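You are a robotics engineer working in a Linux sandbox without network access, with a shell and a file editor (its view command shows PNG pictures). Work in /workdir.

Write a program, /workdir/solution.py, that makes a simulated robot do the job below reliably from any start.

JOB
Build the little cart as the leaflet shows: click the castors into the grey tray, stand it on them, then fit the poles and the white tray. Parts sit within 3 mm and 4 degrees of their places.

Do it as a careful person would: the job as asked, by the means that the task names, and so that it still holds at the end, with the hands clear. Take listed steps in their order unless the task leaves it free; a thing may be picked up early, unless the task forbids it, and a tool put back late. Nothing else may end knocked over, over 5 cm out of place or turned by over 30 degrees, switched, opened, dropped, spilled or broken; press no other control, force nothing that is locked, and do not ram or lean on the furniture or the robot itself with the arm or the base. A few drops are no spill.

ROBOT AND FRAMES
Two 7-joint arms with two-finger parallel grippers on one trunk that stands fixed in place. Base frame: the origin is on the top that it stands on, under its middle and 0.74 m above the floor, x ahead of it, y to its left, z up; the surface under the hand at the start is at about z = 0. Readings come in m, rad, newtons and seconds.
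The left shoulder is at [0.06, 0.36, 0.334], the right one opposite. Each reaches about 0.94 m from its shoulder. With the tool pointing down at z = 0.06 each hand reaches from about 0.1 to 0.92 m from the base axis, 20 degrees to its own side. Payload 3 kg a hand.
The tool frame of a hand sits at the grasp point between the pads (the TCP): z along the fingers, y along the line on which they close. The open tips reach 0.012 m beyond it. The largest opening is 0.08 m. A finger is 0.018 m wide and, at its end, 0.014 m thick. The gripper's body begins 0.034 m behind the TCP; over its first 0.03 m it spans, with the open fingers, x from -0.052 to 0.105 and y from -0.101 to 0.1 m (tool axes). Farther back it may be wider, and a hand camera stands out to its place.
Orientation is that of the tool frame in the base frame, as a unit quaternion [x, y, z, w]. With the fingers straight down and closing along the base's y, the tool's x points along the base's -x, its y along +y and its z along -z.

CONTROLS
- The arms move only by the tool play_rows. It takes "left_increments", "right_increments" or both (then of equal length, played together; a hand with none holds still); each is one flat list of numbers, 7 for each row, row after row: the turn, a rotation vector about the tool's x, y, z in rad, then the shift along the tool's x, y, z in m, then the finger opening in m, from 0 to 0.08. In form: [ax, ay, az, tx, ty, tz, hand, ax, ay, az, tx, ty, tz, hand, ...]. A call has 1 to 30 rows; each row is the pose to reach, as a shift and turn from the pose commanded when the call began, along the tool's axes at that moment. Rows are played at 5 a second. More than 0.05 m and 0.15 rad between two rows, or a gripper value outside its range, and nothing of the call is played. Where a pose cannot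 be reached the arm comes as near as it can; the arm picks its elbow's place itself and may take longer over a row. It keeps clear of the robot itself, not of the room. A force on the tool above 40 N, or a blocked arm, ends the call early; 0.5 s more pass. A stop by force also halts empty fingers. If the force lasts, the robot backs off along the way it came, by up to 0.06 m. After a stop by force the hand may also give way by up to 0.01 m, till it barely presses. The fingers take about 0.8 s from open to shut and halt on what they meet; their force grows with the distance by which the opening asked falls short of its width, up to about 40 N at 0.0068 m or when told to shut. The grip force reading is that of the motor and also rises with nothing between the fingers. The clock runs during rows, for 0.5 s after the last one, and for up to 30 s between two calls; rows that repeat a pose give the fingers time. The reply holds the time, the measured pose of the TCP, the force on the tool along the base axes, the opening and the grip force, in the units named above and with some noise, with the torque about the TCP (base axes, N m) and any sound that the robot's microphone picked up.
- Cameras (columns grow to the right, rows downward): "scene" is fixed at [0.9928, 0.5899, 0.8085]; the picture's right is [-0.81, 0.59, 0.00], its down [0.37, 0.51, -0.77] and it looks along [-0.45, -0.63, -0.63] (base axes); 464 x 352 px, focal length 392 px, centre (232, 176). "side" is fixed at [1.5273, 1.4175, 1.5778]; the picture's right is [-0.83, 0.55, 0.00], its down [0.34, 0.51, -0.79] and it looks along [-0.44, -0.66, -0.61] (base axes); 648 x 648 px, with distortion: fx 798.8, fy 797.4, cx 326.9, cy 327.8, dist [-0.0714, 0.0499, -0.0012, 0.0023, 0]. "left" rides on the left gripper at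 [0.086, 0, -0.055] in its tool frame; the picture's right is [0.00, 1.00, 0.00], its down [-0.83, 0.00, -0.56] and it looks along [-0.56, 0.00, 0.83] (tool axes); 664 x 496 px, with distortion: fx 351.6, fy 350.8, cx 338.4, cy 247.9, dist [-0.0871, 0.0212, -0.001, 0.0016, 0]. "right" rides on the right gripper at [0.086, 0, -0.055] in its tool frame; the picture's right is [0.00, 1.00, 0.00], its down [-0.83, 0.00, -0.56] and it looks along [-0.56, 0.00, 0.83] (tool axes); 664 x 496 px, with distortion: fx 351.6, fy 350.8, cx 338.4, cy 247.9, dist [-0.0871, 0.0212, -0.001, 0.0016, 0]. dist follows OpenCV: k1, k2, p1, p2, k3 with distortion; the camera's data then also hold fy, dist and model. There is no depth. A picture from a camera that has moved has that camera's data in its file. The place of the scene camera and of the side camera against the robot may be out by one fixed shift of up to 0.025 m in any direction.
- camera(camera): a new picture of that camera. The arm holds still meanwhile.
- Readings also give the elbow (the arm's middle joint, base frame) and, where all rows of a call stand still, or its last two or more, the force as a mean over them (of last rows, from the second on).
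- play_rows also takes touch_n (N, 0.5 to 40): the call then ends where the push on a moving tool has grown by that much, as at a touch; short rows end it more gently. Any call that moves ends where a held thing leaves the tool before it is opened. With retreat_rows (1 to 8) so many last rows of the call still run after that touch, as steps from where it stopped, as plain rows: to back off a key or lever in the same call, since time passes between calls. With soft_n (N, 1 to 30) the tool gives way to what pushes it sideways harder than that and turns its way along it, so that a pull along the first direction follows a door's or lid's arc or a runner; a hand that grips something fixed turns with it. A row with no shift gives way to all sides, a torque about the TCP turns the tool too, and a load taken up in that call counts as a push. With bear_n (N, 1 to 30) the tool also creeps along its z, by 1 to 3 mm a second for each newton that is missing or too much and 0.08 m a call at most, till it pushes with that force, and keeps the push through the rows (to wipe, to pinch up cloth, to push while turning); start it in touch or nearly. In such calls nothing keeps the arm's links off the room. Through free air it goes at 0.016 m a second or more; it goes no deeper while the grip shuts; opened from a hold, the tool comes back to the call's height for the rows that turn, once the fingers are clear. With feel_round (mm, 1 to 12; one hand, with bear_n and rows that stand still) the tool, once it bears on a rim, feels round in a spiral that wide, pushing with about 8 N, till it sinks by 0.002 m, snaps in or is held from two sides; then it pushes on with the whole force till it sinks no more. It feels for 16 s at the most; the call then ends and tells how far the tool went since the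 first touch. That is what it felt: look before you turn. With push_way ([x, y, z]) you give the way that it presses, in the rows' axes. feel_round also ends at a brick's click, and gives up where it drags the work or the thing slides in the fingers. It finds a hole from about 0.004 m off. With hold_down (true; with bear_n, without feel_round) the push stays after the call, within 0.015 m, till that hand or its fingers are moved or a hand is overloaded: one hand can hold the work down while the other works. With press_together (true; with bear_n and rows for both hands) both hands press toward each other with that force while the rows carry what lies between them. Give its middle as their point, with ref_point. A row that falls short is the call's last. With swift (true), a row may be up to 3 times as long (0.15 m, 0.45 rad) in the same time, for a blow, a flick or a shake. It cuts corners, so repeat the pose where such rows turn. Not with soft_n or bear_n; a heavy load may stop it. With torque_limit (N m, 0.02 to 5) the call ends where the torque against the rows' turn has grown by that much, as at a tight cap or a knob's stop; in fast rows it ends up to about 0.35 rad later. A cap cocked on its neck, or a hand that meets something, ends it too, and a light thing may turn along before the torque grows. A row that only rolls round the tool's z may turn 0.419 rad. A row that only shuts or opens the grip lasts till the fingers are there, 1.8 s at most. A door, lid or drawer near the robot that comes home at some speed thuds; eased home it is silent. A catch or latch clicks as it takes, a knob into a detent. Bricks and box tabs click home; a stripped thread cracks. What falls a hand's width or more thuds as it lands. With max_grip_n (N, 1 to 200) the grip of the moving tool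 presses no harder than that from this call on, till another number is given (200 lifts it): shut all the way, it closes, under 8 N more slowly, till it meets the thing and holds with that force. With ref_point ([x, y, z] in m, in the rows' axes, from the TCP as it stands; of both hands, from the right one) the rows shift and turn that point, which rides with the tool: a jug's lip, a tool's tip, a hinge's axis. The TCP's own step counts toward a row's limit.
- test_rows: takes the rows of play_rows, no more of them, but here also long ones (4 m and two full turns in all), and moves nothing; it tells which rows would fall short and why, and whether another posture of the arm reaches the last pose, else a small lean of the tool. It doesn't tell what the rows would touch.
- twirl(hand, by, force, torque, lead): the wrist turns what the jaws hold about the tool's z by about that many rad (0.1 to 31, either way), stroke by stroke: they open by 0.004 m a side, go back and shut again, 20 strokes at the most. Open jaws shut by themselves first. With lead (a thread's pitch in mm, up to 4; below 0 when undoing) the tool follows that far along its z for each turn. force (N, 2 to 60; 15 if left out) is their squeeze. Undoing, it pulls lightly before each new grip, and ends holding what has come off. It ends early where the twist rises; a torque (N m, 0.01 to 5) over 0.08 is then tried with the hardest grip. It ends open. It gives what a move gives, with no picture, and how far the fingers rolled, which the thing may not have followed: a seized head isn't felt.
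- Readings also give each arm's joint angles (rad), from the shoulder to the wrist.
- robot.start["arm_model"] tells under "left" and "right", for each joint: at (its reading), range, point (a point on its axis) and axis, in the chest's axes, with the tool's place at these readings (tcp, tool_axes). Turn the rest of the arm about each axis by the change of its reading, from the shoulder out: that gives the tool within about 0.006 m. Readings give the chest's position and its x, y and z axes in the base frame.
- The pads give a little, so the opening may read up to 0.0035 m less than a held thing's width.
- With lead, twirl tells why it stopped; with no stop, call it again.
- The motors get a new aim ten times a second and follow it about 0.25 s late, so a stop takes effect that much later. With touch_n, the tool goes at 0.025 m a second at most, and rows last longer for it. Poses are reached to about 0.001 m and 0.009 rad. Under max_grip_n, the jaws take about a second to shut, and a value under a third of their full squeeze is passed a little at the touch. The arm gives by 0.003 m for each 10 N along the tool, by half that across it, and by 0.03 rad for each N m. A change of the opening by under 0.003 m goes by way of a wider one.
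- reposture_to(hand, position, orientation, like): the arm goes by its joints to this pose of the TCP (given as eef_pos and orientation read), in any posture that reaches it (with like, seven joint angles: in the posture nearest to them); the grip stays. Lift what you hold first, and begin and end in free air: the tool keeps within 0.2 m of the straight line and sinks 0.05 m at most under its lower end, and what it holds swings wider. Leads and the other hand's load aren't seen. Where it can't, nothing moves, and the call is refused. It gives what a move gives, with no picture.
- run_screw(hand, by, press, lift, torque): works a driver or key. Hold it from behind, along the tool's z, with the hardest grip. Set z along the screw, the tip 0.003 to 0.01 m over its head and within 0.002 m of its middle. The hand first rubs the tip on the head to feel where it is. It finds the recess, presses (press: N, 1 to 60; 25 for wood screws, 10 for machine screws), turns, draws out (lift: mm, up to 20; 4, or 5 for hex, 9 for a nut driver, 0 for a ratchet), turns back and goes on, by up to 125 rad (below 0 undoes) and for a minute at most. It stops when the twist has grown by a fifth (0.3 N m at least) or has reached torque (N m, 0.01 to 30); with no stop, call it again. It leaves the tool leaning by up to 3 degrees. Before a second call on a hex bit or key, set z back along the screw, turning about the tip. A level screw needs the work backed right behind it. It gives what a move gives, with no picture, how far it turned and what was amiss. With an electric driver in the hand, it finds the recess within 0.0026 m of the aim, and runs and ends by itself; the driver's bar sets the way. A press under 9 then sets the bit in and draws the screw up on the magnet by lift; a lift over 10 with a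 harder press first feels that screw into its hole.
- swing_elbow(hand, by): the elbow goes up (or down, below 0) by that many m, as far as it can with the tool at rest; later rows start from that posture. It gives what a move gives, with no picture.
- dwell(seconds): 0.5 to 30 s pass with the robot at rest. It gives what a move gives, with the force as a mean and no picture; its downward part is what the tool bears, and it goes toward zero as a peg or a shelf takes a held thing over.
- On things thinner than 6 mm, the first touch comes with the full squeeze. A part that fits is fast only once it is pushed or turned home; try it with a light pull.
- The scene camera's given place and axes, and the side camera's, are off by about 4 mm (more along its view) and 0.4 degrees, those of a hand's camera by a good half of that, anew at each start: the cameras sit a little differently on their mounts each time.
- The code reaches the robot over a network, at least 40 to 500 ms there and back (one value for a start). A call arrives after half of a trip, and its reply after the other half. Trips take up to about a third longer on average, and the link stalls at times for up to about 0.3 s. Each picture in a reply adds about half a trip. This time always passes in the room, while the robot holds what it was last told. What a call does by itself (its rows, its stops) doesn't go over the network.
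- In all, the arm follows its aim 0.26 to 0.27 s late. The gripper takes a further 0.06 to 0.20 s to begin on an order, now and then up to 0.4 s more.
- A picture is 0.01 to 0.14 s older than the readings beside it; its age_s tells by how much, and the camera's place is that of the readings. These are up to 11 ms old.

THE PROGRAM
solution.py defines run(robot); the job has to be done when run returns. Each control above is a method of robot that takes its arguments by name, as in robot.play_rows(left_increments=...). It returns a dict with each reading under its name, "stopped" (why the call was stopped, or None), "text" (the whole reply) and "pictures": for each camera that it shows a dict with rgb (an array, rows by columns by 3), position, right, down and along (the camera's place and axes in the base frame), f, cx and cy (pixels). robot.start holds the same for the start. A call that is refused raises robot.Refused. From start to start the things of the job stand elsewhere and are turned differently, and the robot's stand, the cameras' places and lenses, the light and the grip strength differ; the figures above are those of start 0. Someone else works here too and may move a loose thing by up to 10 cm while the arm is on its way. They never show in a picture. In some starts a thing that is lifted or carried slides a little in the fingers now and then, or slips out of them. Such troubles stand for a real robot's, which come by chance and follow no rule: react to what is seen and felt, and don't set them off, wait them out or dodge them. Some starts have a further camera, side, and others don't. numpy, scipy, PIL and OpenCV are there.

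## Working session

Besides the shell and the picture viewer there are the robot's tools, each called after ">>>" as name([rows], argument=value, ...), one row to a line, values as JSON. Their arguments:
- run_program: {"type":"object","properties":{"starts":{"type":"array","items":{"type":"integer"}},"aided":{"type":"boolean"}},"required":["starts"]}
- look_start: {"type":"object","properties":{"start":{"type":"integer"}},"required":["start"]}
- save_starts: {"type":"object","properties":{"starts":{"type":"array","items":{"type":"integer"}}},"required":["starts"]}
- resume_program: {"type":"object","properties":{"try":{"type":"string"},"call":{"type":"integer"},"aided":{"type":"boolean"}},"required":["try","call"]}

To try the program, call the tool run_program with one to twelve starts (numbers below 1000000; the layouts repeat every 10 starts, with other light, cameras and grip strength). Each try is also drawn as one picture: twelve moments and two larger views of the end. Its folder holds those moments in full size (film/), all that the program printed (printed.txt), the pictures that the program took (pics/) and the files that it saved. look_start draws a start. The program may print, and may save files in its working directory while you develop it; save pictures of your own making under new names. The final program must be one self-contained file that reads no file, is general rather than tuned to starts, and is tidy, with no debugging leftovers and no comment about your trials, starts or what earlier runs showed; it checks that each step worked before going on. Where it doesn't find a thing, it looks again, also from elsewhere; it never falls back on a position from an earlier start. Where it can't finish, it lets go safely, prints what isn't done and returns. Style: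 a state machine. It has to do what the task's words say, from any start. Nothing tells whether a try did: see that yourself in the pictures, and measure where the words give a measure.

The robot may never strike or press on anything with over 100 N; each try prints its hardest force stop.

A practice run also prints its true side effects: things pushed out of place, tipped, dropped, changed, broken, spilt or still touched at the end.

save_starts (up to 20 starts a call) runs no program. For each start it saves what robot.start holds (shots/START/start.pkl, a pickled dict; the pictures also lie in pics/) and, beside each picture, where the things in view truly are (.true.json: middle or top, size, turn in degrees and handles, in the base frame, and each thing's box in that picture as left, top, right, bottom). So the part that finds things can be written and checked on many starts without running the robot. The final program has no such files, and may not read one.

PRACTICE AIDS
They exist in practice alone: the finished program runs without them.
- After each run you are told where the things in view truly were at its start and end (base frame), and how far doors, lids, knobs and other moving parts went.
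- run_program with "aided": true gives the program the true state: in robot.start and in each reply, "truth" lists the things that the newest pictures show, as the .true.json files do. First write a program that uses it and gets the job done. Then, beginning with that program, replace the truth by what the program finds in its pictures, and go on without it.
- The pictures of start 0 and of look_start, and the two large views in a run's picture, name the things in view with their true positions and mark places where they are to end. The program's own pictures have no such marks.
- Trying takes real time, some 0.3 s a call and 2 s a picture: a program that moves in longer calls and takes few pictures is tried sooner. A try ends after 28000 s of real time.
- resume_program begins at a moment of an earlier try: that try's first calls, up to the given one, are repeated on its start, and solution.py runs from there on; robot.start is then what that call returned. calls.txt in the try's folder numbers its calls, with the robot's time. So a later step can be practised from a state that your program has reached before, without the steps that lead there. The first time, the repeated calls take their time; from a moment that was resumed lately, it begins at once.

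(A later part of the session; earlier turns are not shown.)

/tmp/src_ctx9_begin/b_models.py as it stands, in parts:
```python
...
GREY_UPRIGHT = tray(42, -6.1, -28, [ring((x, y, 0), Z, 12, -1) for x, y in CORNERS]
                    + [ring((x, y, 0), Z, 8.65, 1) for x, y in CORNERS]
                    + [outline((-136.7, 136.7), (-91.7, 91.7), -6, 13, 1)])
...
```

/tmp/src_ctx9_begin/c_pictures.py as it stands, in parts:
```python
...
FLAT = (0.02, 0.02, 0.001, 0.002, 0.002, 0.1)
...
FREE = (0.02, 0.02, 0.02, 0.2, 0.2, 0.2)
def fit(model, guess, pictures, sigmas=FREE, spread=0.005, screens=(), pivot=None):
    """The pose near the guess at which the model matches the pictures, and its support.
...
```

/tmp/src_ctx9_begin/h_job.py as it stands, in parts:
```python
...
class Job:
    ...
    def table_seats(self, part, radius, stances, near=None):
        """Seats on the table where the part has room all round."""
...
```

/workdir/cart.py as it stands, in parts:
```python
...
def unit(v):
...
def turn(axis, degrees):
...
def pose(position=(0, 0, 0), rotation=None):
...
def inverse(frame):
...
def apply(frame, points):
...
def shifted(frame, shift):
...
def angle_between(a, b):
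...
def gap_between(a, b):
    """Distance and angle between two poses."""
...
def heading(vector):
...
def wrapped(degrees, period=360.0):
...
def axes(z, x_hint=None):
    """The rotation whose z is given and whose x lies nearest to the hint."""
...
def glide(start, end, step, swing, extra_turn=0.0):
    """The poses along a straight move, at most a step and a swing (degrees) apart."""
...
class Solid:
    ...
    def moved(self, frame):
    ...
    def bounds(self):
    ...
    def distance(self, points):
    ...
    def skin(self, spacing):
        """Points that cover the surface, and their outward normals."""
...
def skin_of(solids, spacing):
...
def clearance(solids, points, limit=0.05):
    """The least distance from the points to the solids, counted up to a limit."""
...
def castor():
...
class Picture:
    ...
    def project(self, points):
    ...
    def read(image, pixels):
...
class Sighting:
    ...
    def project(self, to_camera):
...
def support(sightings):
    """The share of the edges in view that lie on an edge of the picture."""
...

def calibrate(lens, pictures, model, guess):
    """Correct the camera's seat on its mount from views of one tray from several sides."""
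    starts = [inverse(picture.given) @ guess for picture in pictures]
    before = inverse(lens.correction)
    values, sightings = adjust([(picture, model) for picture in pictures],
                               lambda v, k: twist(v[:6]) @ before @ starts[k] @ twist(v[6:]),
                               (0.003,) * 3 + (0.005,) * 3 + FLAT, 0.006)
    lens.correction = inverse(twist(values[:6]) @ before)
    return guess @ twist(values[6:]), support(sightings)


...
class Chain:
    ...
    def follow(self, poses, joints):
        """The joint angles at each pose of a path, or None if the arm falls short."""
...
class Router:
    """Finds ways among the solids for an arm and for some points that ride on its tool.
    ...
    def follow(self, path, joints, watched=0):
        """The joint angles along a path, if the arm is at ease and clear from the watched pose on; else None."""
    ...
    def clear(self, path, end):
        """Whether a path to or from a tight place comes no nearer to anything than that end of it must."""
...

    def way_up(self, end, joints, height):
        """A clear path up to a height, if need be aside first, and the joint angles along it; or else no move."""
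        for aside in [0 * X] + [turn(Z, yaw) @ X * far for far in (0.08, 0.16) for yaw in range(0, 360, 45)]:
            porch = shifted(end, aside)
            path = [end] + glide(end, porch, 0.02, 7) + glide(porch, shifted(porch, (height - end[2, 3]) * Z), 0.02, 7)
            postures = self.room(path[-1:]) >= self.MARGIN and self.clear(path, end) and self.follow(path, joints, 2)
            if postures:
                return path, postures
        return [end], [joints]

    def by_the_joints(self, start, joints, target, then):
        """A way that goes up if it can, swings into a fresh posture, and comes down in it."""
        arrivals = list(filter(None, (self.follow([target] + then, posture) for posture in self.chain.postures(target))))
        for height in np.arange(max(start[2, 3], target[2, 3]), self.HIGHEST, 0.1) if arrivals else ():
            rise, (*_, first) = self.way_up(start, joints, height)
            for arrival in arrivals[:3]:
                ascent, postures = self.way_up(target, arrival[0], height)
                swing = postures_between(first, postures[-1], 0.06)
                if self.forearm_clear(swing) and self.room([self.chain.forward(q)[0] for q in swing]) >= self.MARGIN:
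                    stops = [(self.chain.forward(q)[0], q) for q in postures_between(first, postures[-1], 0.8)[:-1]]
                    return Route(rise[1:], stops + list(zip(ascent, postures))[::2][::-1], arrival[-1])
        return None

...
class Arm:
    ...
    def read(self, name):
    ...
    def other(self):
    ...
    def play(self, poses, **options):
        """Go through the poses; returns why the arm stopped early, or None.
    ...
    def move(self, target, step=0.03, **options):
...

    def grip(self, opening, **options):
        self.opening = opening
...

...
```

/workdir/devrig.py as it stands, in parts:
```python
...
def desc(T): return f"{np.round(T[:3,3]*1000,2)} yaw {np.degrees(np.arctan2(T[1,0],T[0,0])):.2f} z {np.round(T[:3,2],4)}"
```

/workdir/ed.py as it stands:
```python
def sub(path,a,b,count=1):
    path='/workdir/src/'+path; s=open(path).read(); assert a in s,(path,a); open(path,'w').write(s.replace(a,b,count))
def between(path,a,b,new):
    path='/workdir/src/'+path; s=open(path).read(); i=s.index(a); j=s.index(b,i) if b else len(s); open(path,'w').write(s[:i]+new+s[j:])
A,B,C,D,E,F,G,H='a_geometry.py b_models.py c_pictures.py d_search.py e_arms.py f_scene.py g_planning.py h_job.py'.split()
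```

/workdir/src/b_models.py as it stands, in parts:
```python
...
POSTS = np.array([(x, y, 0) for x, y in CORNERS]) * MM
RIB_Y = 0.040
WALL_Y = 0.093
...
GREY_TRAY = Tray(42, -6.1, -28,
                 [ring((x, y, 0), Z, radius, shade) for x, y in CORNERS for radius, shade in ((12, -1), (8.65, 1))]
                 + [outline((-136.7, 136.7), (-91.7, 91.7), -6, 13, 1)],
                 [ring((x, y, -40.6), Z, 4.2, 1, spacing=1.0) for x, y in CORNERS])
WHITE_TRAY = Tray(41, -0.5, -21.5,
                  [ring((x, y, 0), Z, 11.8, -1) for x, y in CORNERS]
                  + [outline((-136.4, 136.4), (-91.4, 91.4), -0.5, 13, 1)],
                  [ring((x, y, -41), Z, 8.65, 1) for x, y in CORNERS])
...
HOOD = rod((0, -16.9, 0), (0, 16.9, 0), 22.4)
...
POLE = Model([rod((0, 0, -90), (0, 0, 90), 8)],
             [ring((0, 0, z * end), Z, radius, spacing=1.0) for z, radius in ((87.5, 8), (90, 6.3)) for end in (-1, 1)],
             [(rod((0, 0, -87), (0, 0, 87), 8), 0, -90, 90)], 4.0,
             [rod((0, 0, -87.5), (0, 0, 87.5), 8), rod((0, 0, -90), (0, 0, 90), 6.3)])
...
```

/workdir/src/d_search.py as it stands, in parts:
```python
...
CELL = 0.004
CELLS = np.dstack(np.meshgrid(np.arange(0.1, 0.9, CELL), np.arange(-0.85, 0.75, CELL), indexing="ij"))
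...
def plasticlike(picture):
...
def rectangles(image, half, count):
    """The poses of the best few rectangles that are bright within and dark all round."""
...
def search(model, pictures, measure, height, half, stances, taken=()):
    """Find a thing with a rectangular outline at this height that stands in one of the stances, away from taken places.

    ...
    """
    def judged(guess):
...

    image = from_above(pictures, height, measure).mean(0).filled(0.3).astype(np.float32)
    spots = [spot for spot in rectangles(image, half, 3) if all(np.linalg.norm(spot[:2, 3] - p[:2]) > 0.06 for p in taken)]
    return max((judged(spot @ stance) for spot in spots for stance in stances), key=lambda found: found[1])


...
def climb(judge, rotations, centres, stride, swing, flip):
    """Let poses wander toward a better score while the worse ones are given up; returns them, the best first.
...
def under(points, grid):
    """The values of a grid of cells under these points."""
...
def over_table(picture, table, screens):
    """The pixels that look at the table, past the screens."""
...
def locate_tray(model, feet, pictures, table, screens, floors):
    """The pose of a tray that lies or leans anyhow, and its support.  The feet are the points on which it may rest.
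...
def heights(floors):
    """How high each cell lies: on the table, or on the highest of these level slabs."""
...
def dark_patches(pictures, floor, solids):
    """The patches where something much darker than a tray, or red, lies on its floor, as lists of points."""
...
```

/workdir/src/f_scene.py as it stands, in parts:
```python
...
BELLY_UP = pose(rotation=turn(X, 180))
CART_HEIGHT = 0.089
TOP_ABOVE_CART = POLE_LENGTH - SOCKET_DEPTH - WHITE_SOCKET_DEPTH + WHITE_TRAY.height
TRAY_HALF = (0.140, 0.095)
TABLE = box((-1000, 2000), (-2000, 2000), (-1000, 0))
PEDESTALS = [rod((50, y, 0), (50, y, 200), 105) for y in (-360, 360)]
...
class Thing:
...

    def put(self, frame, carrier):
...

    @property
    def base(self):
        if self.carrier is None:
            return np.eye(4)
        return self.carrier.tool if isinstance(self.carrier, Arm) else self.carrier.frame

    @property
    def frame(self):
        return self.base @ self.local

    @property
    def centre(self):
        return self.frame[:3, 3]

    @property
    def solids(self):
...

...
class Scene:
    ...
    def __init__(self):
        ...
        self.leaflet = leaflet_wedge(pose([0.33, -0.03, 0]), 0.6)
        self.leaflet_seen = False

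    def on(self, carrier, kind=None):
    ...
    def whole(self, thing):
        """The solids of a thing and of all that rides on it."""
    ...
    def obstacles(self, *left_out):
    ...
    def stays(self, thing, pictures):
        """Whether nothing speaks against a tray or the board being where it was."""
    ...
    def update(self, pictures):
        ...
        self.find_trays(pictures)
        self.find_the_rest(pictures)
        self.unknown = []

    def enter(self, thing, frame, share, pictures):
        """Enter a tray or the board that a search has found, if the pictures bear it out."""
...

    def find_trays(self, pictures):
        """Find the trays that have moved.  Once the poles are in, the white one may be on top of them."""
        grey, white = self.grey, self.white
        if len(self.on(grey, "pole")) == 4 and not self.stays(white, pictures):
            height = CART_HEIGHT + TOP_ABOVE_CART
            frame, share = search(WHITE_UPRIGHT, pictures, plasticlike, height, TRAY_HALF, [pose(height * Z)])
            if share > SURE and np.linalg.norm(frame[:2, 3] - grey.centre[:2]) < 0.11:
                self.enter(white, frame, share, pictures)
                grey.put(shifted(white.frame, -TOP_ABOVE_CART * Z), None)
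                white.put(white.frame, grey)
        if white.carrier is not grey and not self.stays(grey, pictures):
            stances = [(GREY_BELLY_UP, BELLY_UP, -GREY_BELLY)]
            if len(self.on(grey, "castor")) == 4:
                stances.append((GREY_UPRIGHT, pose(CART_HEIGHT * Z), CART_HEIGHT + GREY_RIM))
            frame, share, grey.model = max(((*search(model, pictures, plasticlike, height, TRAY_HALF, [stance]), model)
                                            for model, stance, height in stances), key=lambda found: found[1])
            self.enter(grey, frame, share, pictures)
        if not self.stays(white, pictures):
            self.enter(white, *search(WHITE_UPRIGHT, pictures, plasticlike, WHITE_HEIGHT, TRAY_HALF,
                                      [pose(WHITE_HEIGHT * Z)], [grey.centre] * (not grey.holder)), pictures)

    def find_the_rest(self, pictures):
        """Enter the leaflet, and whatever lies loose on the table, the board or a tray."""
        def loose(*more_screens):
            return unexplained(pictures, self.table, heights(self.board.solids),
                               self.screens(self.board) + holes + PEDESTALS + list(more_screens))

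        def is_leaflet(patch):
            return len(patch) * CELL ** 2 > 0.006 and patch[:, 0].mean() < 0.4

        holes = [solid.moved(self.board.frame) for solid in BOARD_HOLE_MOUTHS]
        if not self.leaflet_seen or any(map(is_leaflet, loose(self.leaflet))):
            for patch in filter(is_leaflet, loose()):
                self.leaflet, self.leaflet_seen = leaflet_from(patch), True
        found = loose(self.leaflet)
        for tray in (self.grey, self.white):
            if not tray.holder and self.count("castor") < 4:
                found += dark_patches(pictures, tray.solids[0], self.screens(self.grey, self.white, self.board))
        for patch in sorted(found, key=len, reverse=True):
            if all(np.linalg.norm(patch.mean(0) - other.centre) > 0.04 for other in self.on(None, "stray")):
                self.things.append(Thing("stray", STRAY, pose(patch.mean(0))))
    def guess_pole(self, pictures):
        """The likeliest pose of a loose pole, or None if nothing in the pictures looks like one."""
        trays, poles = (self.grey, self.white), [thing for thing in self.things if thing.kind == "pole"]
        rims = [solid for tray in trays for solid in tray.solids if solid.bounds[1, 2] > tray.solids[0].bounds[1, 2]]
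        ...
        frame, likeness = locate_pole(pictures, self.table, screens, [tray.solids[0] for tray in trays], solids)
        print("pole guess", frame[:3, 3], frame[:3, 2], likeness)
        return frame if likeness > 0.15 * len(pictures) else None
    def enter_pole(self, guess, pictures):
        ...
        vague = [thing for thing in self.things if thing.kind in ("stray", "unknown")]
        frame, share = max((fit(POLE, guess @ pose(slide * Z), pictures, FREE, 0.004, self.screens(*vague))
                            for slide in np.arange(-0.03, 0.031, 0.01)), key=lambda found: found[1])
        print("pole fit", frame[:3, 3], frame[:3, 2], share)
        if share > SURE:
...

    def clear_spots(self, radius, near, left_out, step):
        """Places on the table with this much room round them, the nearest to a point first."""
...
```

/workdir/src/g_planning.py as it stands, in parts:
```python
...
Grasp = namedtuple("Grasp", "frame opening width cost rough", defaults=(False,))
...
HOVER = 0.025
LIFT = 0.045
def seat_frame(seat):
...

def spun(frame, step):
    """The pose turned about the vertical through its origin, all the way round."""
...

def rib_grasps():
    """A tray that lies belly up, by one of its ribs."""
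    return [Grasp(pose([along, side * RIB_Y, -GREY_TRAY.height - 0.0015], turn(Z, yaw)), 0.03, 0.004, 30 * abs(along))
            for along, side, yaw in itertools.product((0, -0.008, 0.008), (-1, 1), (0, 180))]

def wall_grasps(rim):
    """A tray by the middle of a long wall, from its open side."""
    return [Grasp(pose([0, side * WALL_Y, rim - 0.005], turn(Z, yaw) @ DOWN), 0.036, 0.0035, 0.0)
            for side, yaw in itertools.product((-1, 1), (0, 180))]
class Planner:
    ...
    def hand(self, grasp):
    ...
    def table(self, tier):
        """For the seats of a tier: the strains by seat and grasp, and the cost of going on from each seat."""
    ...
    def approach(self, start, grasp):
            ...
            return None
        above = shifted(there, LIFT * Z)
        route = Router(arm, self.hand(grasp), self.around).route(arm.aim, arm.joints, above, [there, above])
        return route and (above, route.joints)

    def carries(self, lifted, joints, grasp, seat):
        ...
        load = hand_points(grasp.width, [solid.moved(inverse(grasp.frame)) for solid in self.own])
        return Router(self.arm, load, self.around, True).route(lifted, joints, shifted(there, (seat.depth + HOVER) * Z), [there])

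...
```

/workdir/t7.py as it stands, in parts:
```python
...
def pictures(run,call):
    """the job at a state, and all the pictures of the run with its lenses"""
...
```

View /workdir/v/a.png

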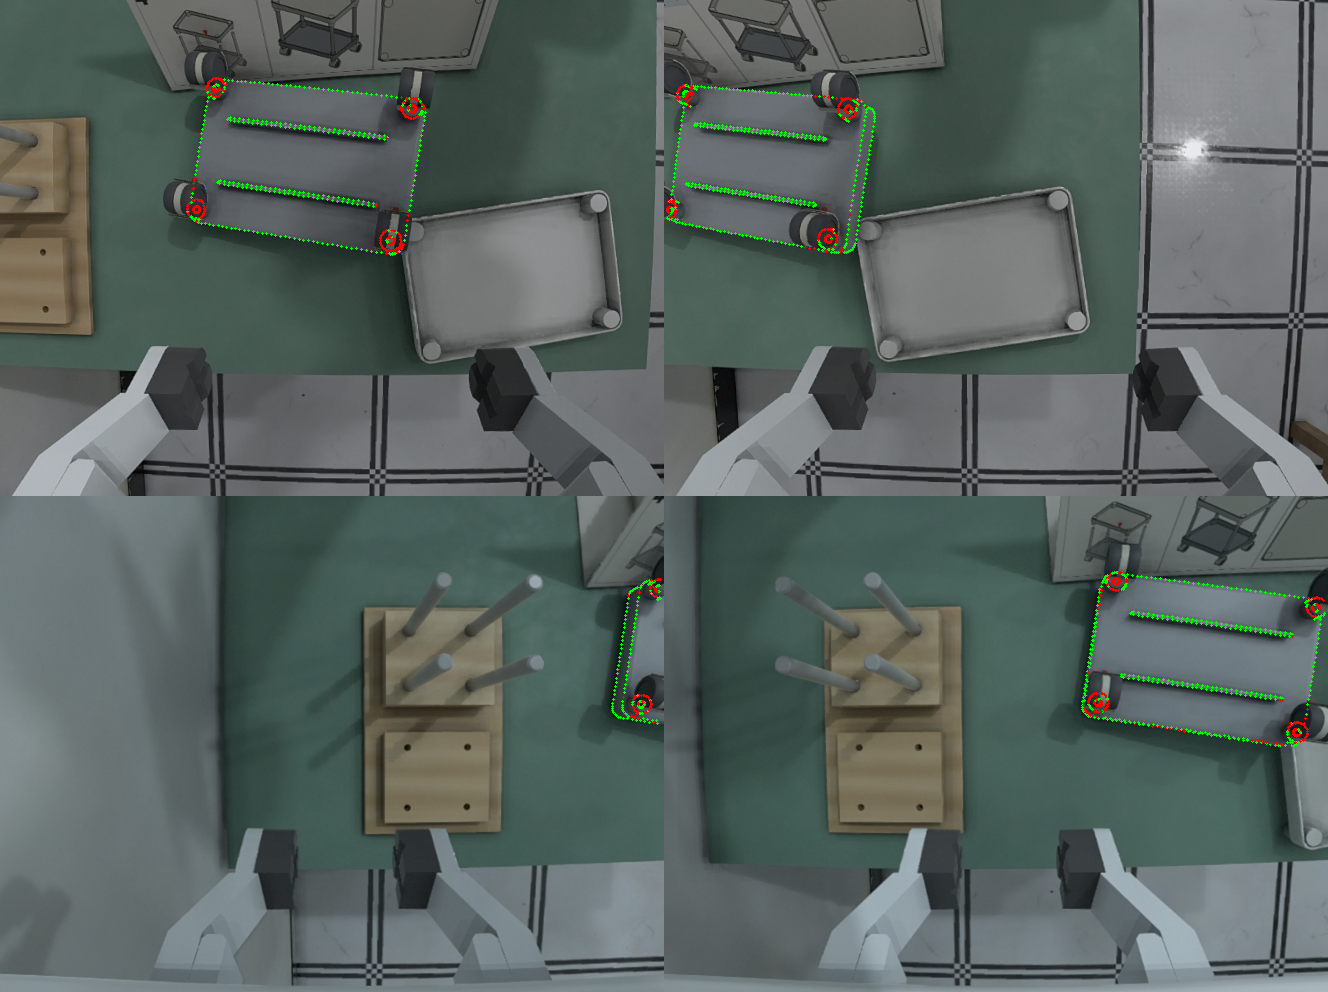

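```bash
cd /workdir; cat > t35.py <<'E'
from t7 import *
job,pics=pictures('029_start8',191); sc=job.scene; g=sc.grey
truth=pose([0.4309,0.0073,0.0174],turn(Z,0)@axes([0.022,0.125,-0.992],turn(Z,81)@X))
f0=cart.fit
def f(model,guess,*a,**k):
    r=f0(model,guess,*a,**k)
    if a[2]>0.005 and guess[2,2]<0:
        e=min((gap_between(guess@h,truth) for h in (pose(),HALF_TURN)),key=lambda e:e[1]); print('    guess',desc(guess),np.round(e,3),round(r[1],2))
    return r
cart.fit=f
for a,b in ((44,48),(48,52),(52,54),(54,58),(58,62)):
    P=pics[a:b]; t=time.time()
    feet=apply(inverse(g.frame),skin_of(sc.whole(g),0.03))
    screens=[s for th in sc.things if th not in (sc.board,g) and th.carrier is not g for s in th.solids]+[sc.leaflet]+PEDESTALS
    fr,sh=locate_tray(g.model,feet,P,sc.table,screens,sc.board.solids+[sc.white.model.hull.moved(sc.white.frame)])
    print(len(feet),desc(fr),round(sh,2),round(time.time()-t,1))
ims=[]
for p in pics[48:52]:
    plastic = np.clip(2 * plasticlike(p) - 0.5, 0, 1)
    c=plastic * over_table(p, sc.table, screens) + plastic - 1
    ims.append(np.uint8(127+127*c))
cv2.imwrite('v/a.png',np.vstack([np.hstack(ims[:2]),np.hstack(ims[2:])])[::2,::2])
E
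python t35.py
```

```text
    guess [429.69   1.41  23.67] yaw 81.26 z [ 0.197 -0.028 -0.98 ] [ 0.009 13.4  ] 0.57
    guess [432.12   3.14  26.74] yaw 81.27 z [ 0.256 -0.02  -0.966] [ 0.01  15.914] 0.49
    guess [432.12   3.14  26.74] yaw 81.27 z [ 0.256 -0.02  -0.966] [ 0.01  15.914] 0.49
848 [430.99   7.26  17.17] yaw 80.97 z [ 0.022  0.125 -0.992] 0.63 16.0
    guess [419.93  10.73  32.14] yaw 81.93 z [ 0.027  0.233 -0.972] [0.019 6.378] 0.38
    guess [419.93  10.73  32.14] yaw 81.93 z [ 0.027  0.233 -0.972] [0.019 6.378] 0.38
    guess [419.93  10.73  32.14] yaw 81.93 z [ 0.027  0.233 -0.972] [0.019 6.378] 0.38
848 [426.76  12.15  36.25] yaw 82.86 z [-0.049  0.254 -0.966] 0.4 16.4
    guess [432.07   5.56  24.2 ] yaw -99.17 z [ 0.192  0.031 -0.981] [ 0.007 11.143] 0.7
    guess [431.03   6.07  26.3 ] yaw -99.31 z [ 0.184  0.042 -0.982] [ 0.009 10.47 ] 0.68
    guess [431.03   6.07  26.3 ] yaw -99.31 z [ 0.184  0.042 -0.982] [ 0.009 10.47 ] 0.68
848 [430.79   7.46  17.74] yaw -98.97 z [ 0.023  0.126 -0.992] 0.7 9.3
    guess [429.32   1.64  24.36] yaw 80.97 z [ 0.25  -0.032 -0.968] [ 0.009 15.981] 0.35
    guess [430.33   1.99  24.78] yaw 80.91 z [ 0.268 -0.045 -0.962] [ 0.009 17.314] 0.36
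    guess [430.33   1.99  24.78] yaw 80.91 z [ 0.268 -0.045 -0.962] [ 0.009 17.314] 0.36
848 [427.75   4.6   61.19] yaw 80.68 z [-0.136 -0.001  0.991] 0.39 16.7
    guess [431.34   1.25  23.47] yaw 81.41 z [ 0.235 -0.019 -0.972] [ 0.009 14.878] 0.59
    guess [431.34   1.25  23.47] yaw 81.41 z [ 0.235 -0.019 -0.972] [ 0.009 14.878] 0.59
    guess [431.34   1.25  23.47] yaw 81.41 z [ 0.235 -0.019 -0.972] [ 0.009 14.878] 0.59
848 [430.82   7.21  17.08] yaw 81.02 z [ 0.02   0.123 -0.992] 0.63 15.9
```

View /workdir/v/a.png

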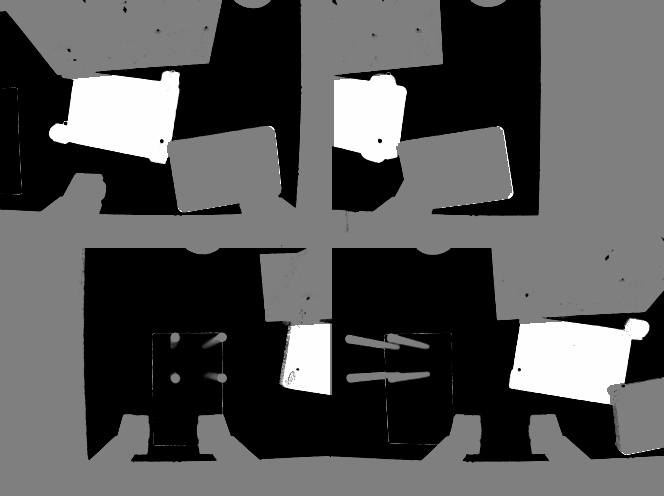

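```bash
cd /workdir; cat > /tmp/e.py <<'E'
from ed import *
between(D,'def locate_tray','def sharp_edges','''def cover_in(picture, table, screens):
    """For each pixel: 1 where plastic that is not explained hides the table, -1 where table or wood shows, else 0."""
    plastic = np.clip(2 * plasticlike(picture) - 0.5, 0, 1)
    cover = cv2.GaussianBlur(np.float32(plastic * over_table(picture, table, screens) + plastic - 1), (0, 0), 3)
    cover[[0, -1]] = cover[:, [0, -1]] = 0
    return cover


def locate_tray(model, riders, pictures, table, screens, floors):
    """The pose of a tray that lies or leans anyhow, and its support.  The riders are solids in its frame.

    It is to hide as much as it can of what is not explained, and none of the table.  The poses
    that climb toward this count their height from where they would rest on the floors.  The best
    is then fitted to the edges, with several leans and with either side up.
    """
    centred, ground = inverse(model.hull.frame), heights(floors)
    skins = [solid.moved(centred).skin(0.025) for solid in [model.hull] + riders]
    points, normals = (np.vstack(columns) for columns in zip(*skins))
    feet = np.vstack([points, apply(centred, np.vstack([POSTS, POSTS - model.height * Z]))])
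    covers = [cover_in(picture, table, screens) for picture in pictures]

    def resting(rotations, centres):
        spots = feet @ rotations.transpose(0, 2, 1) + centres[:, None] * (1, 1, 0)
        return np.column_stack([centres[:, :2], (under(spots, ground) - spots[..., 2]).max(1) + centres[:, 2].clip(0)])

    def judge(rotations, centres):
        spots = points @ rotations.transpose(0, 2, 1) + resting(rotations, centres)[:, None]
        outward, total = normals @ rotations.transpose(0, 2, 1), 0
        for picture, cover in zip(pictures, covers):
            sights = picture.eye - spots
            seen = (sights * outward).sum(-1).clip(0) / np.linalg.norm(sights, axis=-1) ** 3
            total = total + (seen * picture.read(cover, picture.project(spots))).sum(1)
        return total * np.exp(-2 * np.abs(centres[:, 2]))

    def fitted(guess, spread):
        return fit(model, guess, pictures, FREE, spread, screens + [solid.moved(guess) for solid in riders])

    random, spots, count = np.random.default_rng(0), np.insert(CELLS[table > 0], 2, 0.03, 1), 2000
    weights = sum(p.read(cover, p.project(spots)) for p, cover in zip(pictures, covers)).clip(0.01) ** 2
    centres = spots[random.choice(len(spots), count, p=weights / weights.sum())]
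    centres[:, 2] = random.uniform(-0.5, 0.2, count).clip(0)
    angles = np.column_stack([random.uniform(-np.pi, np.pi, count), random.normal(0, 0.2, count),
                              random.normal(0, 0.5, count) + np.pi * random.integers(2, size=count)])
    best = climb(judge, Rotation.from_euler("ZYX", angles).as_matrix(), centres, 0.015, 0.12, (1, -1, -1))[0]
    middle = pose(resting(best[None, :3, :3], best[None, :3, 3])[0], best[:3, :3])
    fits = [fitted(middle @ pose(rotation=turn(Y, pitch) @ turn(X, roll + side)) @ centred, 0.007)
            for side, pitch, roll in itertools.product((0, 180), (-7, 0, 7), (-11, 0, 11))]
    fits.sort(key=lambda found: -found[1])
    return max((fitted(frame, 0.004) for frame, _ in fits[:3]), key=lambda found: found[1])


''')
E
python /tmp/e.py
cat > t35.py <<'E'
from t7 import *
job,pics=pictures('029_start8',191); sc=job.scene; g=sc.grey
truth=pose([0.4309,0.0073,0.0174],turn(Z,0)@axes([0.022,0.125,-0.992],turn(Z,81)@X))
f0=cart.fit; L=[]
def f(model,guess,*a,**k):
    r=f0(model,guess,*a,**k); L.append((guess,r[1])); return r
cart.fit=f
for a,b in ((44,48),(48,52),(52,54),(54,58),(58,62)):
    P=pics[a:b]; t=time.time(); L.clear()
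    riders=[s.moved(inverse(g.frame)) for s in sc.whole(g)[len(g.solids):]]
    screens=[s for th in sc.things if th not in (sc.board,g) and th.carrier is not g for s in th.solids]+[sc.leaflet]+PEDESTALS
    fr,sh=locate_tray(g.model,riders,P,sc.table,screens,sc.board.solids+[sc.white.model.hull.moved(sc.white.frame)])
    print(desc(L[4][0]),np.round([l[1] for l in L],2))
    print('  ',desc(fr),round(sh,2),round(time.time()-t,1))
E
python t35.py
```

```text
[434.8    0.48  40.41] yaw -97.77 z [ 0.386  0.015 -0.922] [0.6  0.34 0.31 0.67 0.45 0.35 0.55 0.34 0.31 0.34 0.32 0.26 0.36 0.34 0.26 0.35 0.31 0.26 0.87 0.85 0.74]
   [430.99   7.28  17.18] yaw -99.02 z [ 0.021  0.125 -0.992] 0.87 23.6
[432.81   2.45  41.83] yaw -97.41 z [ 0.483 -0.055 -0.874] [0.38 0.32 0.27 0.45 0.38 0.29 0.37 0.32 0.3  0.33 0.32 0.27 0.36 0.32 0.28 0.35 0.3  0.27 0.46 0.45 0.4 ]
   [431.95   5.    32.11] yaw -98.13 z [ 0.241  0.029 -0.97 ] 0.46 23.5
[454.11   9.27  69.86] yaw -96.03 z [ 0.554  0.091 -0.828] [0.3  0.25 0.26 0.32 0.26 0.31 0.32 0.31 0.27 0.28 0.27 0.26 0.33 0.25 0.3  0.35 0.26 0.32 0.36 0.34 0.33]
   [438.2   12.47 103.79] yaw -101.86 z [-0.321 -0.053  0.946] 0.36 13.1
[430.52   3.02  26.83] yaw -98.79 z [ 0.309 -0.027 -0.951] [0.8  0.4  0.35 0.79 0.37 0.37 0.54 0.38 0.31 0.4  0.34 0.29 0.38 0.34 0.27 0.32 0.32 0.28 0.88 0.88 0.57]
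   [430.73   7.54  17.33] yaw -99.01 z [ 0.019  0.124 -0.992] 0.88 23.5
[435.3    4.64  42.66] yaw -97.62 z [ 0.393  0.025 -0.919] [0.53 0.34 0.3  0.67 0.44 0.36 0.55 0.33 0.31 0.34 0.31 0.28 0.36 0.34 0.27 0.34 0.33 0.26 0.85 0.74 0.76]
   [430.83   7.27  17.08] yaw -98.99 z [ 0.02   0.124 -0.992] 0.85 23.8
```

```bash
cd /workdir; cat > /tmp/e.py <<'E'
from ed import *
between(D,'def cover_in','def sharp_edges','''def cover_in(picture, table, screens):
    """For every other pixel: 1 where unexplained plastic hides the table, -1 where table or wood shows, else 0."""
    plastic = np.clip(2 * plasticlike(picture) - 0.5, 0, 1)
    return np.float32(plastic * over_table(picture, table, screens) + plastic - 1)[::2, ::2].copy()


def sum_within(image, groups):
    """The sum of an image over the outlines of some groups of pixels."""
    mask = np.zeros(image.shape, np.uint8)
    for pixels in groups:
        cv2.fillConvexPoly(mask, cv2.convexHull(pixels), 1)
    return cv2.mean(image, mask)[0] * cv2.countNonZero(mask)


def locate_tray(model, wheels, pictures, table, screens, floors):
    """The pose of a tray that lies or leans anyhow, and its support.  Its wheels are solids in its frame.

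    It is to hide as much as it can of what is not explained, and none of the table.  The poses
    that climb toward this count their height from where they would rest on the floors.  The best
    is then fitted to the edges, with several leans and with either side up.
    """
    centred, ground = inverse(model.hull.frame), heights(floors)
    skins = [model.hull.moved(centred).skin(0.03)[0]] + [wheel.moved(centred).skin(0.016)[0] for wheel in wheels]
    points, splits = np.vstack(skins), np.cumsum([len(skin) for skin in skins[:-1]], dtype=int)
    feet = np.vstack([points, apply(centred, np.vstack([POSTS, POSTS - model.height * Z]))])
    covers = [cover_in(picture, table, screens) for picture in pictures]

    def resting(rotations, centres):
        spots = feet @ rotations.transpose(0, 2, 1) + centres[:, None] * (1, 1, 0)
        return np.column_stack([centres[:, :2], (under(spots, ground) - spots[..., 2]).max(1) + centres[:, 2].clip(0)])

    def judge(rotations, centres):
        spots = points @ rotations.transpose(0, 2, 1) + resting(rotations, centres)[:, None]
        sums = [[sum_within(cover, np.split(pixels, splits)) for pixels in np.int32(picture.project(spots) / 2 + 0.5)]
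                for picture, cover in zip(pictures, covers)]
        return np.sum(sums, 0) * np.exp(-0.5 * np.abs(centres[:, 2]))

    def fitted(guess, spread):
        return fit(model, guess, pictures, FREE, spread, screens + [wheel.moved(guess) for wheel in wheels])

    random, spots, count = np.random.default_rng(0), np.insert(CELLS[table > 0], 2, 0.03, 1), 2000
    weights = sum(p.read(cover, p.project(spots) / 2) for p, cover in zip(pictures, covers)).clip(0.01) ** 2
    centres = spots[random.choice(len(spots), count, p=weights / weights.sum())]
    centres[:, 2] = random.uniform(-0.5, 0.2, count).clip(0)
    angles = np.column_stack([random.uniform(-np.pi, np.pi, count), random.normal(0, 0.2, count),
                              random.normal(0, 0.5, count) + np.pi * random.integers(2, size=count)])
    best = climb(judge, Rotation.from_euler("ZYX", angles).as_matrix(), centres, 0.015, 0.12, (1, -1, -1))[0]
    middle = pose(resting(best[None, :3, :3], best[None, :3, 3])[0], best[:3, :3])
    fits = [fitted(middle @ pose(rotation=turn(Y, pitch) @ turn(X, roll + side)) @ centred, 0.007)
            for side, pitch, roll in itertools.product((0, 180), (-6, 0, 6), (-10, 0, 10))]
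    fits.sort(key=lambda found: -found[1])
    return max((fitted(frame, 0.004) for frame, _ in fits[:3]), key=lambda found: found[1])


''')
E
python /tmp/e.py
sed -i 's/riders=.*/riders=[HOOD.moved(c.local) for c in sc.on(g,"castor")]/' t35.py; python t35.py
```

```text
[430.22   7.99  20.3 ] yaw 80.98 z [ 0.076  0.118 -0.99 ] [0.6  0.73 0.78 0.67 0.74 0.8  0.59 0.75 0.79 0.37 0.41 0.4  0.37 0.48 0.48 0.38 0.44 0.4  0.81 0.82 0.81]
   [430.95   7.27  17.16] yaw 81.00 z [ 0.021  0.125 -0.992] 0.82 30.1
[430.49   6.64  16.58] yaw 80.94 z [ 0.021  0.121 -0.992] [0.75 0.83 0.84 0.77 0.89 0.86 0.75 0.83 0.85 0.39 0.39 0.38 0.36 0.45 0.45 0.37 0.37 0.38 0.89 0.89 0.89]
   [430.72   7.56  16.81] yaw 81.00 z [ 0.019  0.126 -0.992] 0.89 29.9
[430.12  10.03  20.76] yaw 81.47 z [ 0.039  0.148 -0.988] [0.66 0.74 0.77 0.68 0.78 0.77 0.69 0.73 0.76 0.4  0.52 0.43 0.41 0.54 0.47 0.34 0.46 0.39 0.79 0.79 0.78]
   [430.88   7.57  17.9 ] yaw 81.02 z [ 0.023  0.126 -0.992] 0.79 16.6
[429.79   6.18  17.61] yaw 80.67 z [ 0.028  0.125 -0.992] [0.71 0.77 0.8  0.71 0.81 0.83 0.71 0.78 0.81 0.38 0.4  0.37 0.38 0.47 0.47 0.38 0.37 0.37 0.83 0.83 0.83]
   [430.73   7.5   17.33] yaw 81.01 z [ 0.019  0.124 -0.992] 0.83 29.5
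[430.17   8.99  17.13] yaw 80.95 z [ 0.044  0.114 -0.992] [0.61 0.62 0.79 0.71 0.78 0.82 0.69 0.77 0.82 0.37 0.4  0.39 0.37 0.48 0.45 0.38 0.47 0.4  0.81 0.81 0.81]
   [430.8    7.25  17.06] yaw 81.02 z [ 0.02   0.124 -0.992] 0.81 30.5
```

```bash
cd /workdir; cat > /tmp/e.py <<'E'
from ed import *
# ---- search
sub(D,'''    spots = [spot for spot in rectangles(image, half, 3) if all(np.linalg.norm(spot[:2, 3] - p[:2]) > 0.06 for p in taken)]
    return max((judged(spot @ stance) for spot in spots for stance in stances), key=lambda found: found[1])
''','''    guesses = [spot @ stance for spot in rectangles(image, half, 3) for stance in stances]
    return best_of(judged(guess) for guess in guesses if all(np.linalg.norm(guess[:3, 3] - p) > 0.075 for p in taken))
''')
sub(D,'''    return max((fitted(frame, 0.004) for frame, _ in fits[:3]), key=lambda found: found[1])''','''    return best_of(fitted(frame, 0.004) for frame, _ in fits[:3])''')
sub(C,'''def calibrate(lens''','''def best_of(fits):
    return max(fits, key=lambda found: found[1])


def calibrate(lens''')
# ---- arms
between(E,'    def way_up(','    def by_the_joints','''    def way_up(self, end, joints, height):
        """A clear path up to a height, if need be with a step aside, and the joint angles along it; or else no move."""
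        top = shifted(end, (height - end[2, 3]) * Z)
        for aside in [0 * X] + [turn(Z, yaw) @ X * far for far in (0.08, 0.16) for yaw in range(0, 360, 45)]:
            for corner in (top, shifted(end, aside)) if self.room([shifted(top, aside)]) >= self.MARGIN else ():
                path = [end] + glide(end, corner, 0.02, 7) + glide(corner, shifted(top, aside), 0.02, 7)
                postures = self.clear(path, end) and self.follow(path, joints, 2)
                if postures:
                    return path, postures
        return [end], [joints]

''')
sub(E,'''    def grip(self, opening''','''    def feel_round(self, force):
        """Bear down on a rim and feel round for the hole."""
        self.play([self.aim] * 2, bear_n=force, feel_round=3, push_way=(-self.aim[2, :3]).tolist())

    def grip(self, opening''')
# ---- scene
sub(F,'''        self.leaflet_seen = False
''','''        self.leaflet_seen = self.disturbed = False
''')
sub(F,'''    @property
    def upright(self):
        return self.grey.model is GREY_UPRIGHT
''','''    @property
    def trays(self):
        return self.grey, self.white

    @property
    def cart_stands(self):
        """Whether the grey tray stands level on its castors."""
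        grey = self.grey
        return not grey.holder and angle_between(grey.frame[:3, 2], Z) < 2 and abs(grey.centre[2] - CART_HEIGHT) < 0.005

    @property
    def poles_fitted(self):
        return len(self.on(self.grey, "pole")) == 4
''')
sub(F,'''        self.find_the_rest(pictures)
        self.unknown''','''        if not any(tray.holder for tray in self.trays):
            self.find_the_rest(pictures)
        self.unknown''')
between(F,'    def find_trays','    def find_the_rest','''    def find_trays(self, pictures):
        """Find the trays that have moved, a lost one first.  Once the poles are in, the white one may be on them."""
        grey, white = self.trays
        if white.carrier is grey:
            white.put(white.frame, None)
        for tray in sorted((white, grey) if self.poles_fitted else (grey, white), key=lambda tray: tray in self.things):
            if self.stays(tray, pictures):
                continue
            if tray is grey and not white.holder and white.centre[2] > TOP_ABOVE_CART and self.poles_fitted:
                grey.put(pose([*white.centre[:2], CART_HEIGHT], turn(Z, heading(grey.frame[:3, 0]) + wrapped(
                    heading(white.frame[:3, 0]) - heading(grey.frame[:3, 0]), 180))), None)
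            else:
                self.enter(tray, *self.search_tray(tray, pictures), pictures)
        above = apply(inverse(grey.frame) @ white.frame, POSTS) - TOP_ABOVE_CART * Z
        if not white.holder and np.abs(np.abs(above) - np.abs(POSTS)).max() < 0.012:
            white.put(white.frame, grey)

    def search_tray(self, tray, pictures):
        """The pose of a tray and its support: level on the table or the poles, or after a mishap anyhow."""
        if tray is self.grey:
            stances = [BELLY_UP] + [pose(CART_HEIGHT * Z)] * (len(self.on(tray, "castor")) == 4)
        else:
            stances = [pose(WHITE_TRAY.height * Z)] + [pose((CART_HEIGHT + TOP_ABOVE_CART) * Z)] * self.poles_fitted
        others = [other for other in self.trays if other is not tray and other in self.things and not other.holder]
        frame, share = best_of(search(tray.model, pictures, plasticlike, tray.model.hull.moved(stance).bounds[1, 2],
                                      TRAY_HALF, [stance], [other.centre for other in others]) for stance in stances)
        if not self.disturbed:
            return frame, share
        wheels = [HOOD.moved(castor.local) for castor in self.on(tray, "castor")]
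        screens = self.screens(self.board, tray, *self.on(tray)) + [self.leaflet] + PEDESTALS
        level = fit(tray.model, frame, pictures, FLAT, 0.004, screens + [wheel.moved(frame) for wheel in wheels])
        print("level", level[0][:3, 3], level[0][:3, 2], level[1])  # dev
        if level[1] > 0.78:
            return level
        floors = self.board.solids + [other.model.hull.moved(other.frame) for other in others]
        leaning = locate_tray(tray.model, wheels, pictures, self.table, screens, floors)
        print("leaning", leaning[0][:3, 3], leaning[0][:3, 2], leaning[1])  # dev
        return leaning if leaning[1] > level[1] + 0.05 else level

''')
sub(F,'''        for tray in (self.grey, self.white):
            if not tray.holder and self.count("castor") < 4:
                found += dark_patches(pictures, tray.solids[0], self.screens(self.grey, self.white, self.board))
''','''        for tray in self.trays if self.count("castor") < 4 else ():
            found += dark_patches(pictures, tray.solids[0], self.screens(*self.trays, self.board))
''')
sub(F,'trays, poles = (self.grey, self.white), [','trays, poles = self.trays, [')
sub(F,'''print("pole guess", frame[:3, 3], frame[:3, 2], likeness)''','''print("pole guess", frame[:3, 3], frame[:3, 2], likeness)  # dev''')
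sub(F,'''        frame, share = max((fit(POLE, guess @ pose(slide * Z), pictures, FREE, 0.004, self.screens(*vague))
                            for slide in np.arange(-0.03, 0.031, 0.01)), key=lambda found: found[1])
        print("pole fit", frame[:3, 3], frame[:3, 2], share)''','''        frame, share = best_of(fit(POLE, guess @ pose(slide * Z), pictures, FREE, 0.004, self.screens(*vague))
                               for slide in np.arange(-0.03, 0.031, 0.01))
        print("pole fit", frame[:3, 3], frame[:3, 2], share)  # dev''')
between(F,'    def clear_spots',None,'''    def table_seats(self, part, stances, near, step):
        """Poses in which a part has room all round on the table, with their costs: near a point and away from the edge."""
        inland = cv2.distanceTransform(np.pad(self.table, 1), cv2.DIST_L2, 3)[1:-1, 1:-1] * CELL
        costs = (5 * np.linalg.norm(CELLS - near[:2], axis=-1) + 15 * (0.15 - inland).clip(0))[::step, ::step].ravel()
        spots = np.insert(CELLS[::step, ::step].reshape(-1, 2), 2, 0.0, 1)
        around = [solid for solid in self.obstacles(part, *self.on(part)) if solid is not TABLE]
        skin = apply(inverse(part.frame), skin_of(self.whole(part), 0.014))
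        radius = max(np.sort(np.ptp(skin, axis=0))[1] / 2, 0.05)
        room = np.min([solid.distance(spots + 0.005 * Z) for solid in around] + [under(spots, inland) - 0.01], axis=0)
        found = []
        for k in np.flatnonzero(room > radius)[np.argsort(costs[room > radius])]:
            for frame in (shifted(stance, spots[k]) for stance in stances):
                points = apply(frame, skin)
                margin = min(clearance(around, points, 0.04), under(points, inland).min())
                found += [(frame, costs[k] + 30 * (0.04 - margin))] * bool(margin > 0.012)
            if len(found) >= 12 * len(stances):
                break
        return sorted(found, key=lambda seat: seat[1])


''')
# ---- planning
sub(G,'''def spun(''','''def hover(seat, grasp):
    """The tool's pose with the part a little above its seat."""
    return shifted(seat_frame(seat) @ grasp.frame, (seat.depth + HOVER) * Z)


def withdrawn(frame, distance):
    """A tool pose drawn back from a grasp, as nearly straight up as the open fingers allow."""
    slope = frame[2, 1]
    return shifted(frame, distance * unit(Z - slope * frame[:3, 1] - slope ** 2 * frame[:3, 2]))


def spun(''')
sub(G,'''def rib_grasps():
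    """A tray that lies belly up, by one of its ribs."""
    return [Grasp(pose([along, side * RIB_Y, -GREY_TRAY.height - 0.0015], turn(Z, yaw))''','''def rib_grasps(tray):
    """A tray by one of the ribs on its belly."""
    return [Grasp(pose([along, side * RIB_Y, -tray.height - 0.0015], turn(Z, yaw))''')
sub(G,'def wall_grasps(rim)','def wall_grasps(tray)')
sub(G,'side * WALL_Y, rim - 0.005]','side * WALL_Y, tray.rim - 0.005]')
sub(G,'''        above = shifted(there, LIFT * Z)
        route = Router(arm, self.hand(grasp), self.around).route(arm.aim, arm.joints, above, [there, above])
        return route and (above, route.joints)
''','''        router = Router(arm, self.hand(grasp), self.around + [solid.moved(start) for solid in self.own])
        lifted = shifted(there, LIFT * Z)
        route = router.route(arm.aim, arm.joints, withdrawn(there, LIFT), [there, lifted])
        return route and (lifted, route.joints)
''')
sub(G,'''.route(lifted, joints, shifted(there, (seat.depth + HOVER) * Z), [there])''','''.route(lifted, joints, hover(seat, grasp), [there])''')
E
python /tmp/e.py; grep -n "unknown\b" src/h_job.py | head
```

```text
219:            stray.kind = "unknown"
231:        places = [thing.centre for thing in scene.things if thing.kind in ("stray", "unknown")]
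232:        scene.unknown = [anything_below(0.25)]
238:                scene.unknown = []
473:        self.scene.unknown = [] if self.part else [anything_below(0.09 if self.scene.count("pole") == 4 else 0.25)]
499:        self.scene.unknown = []
```

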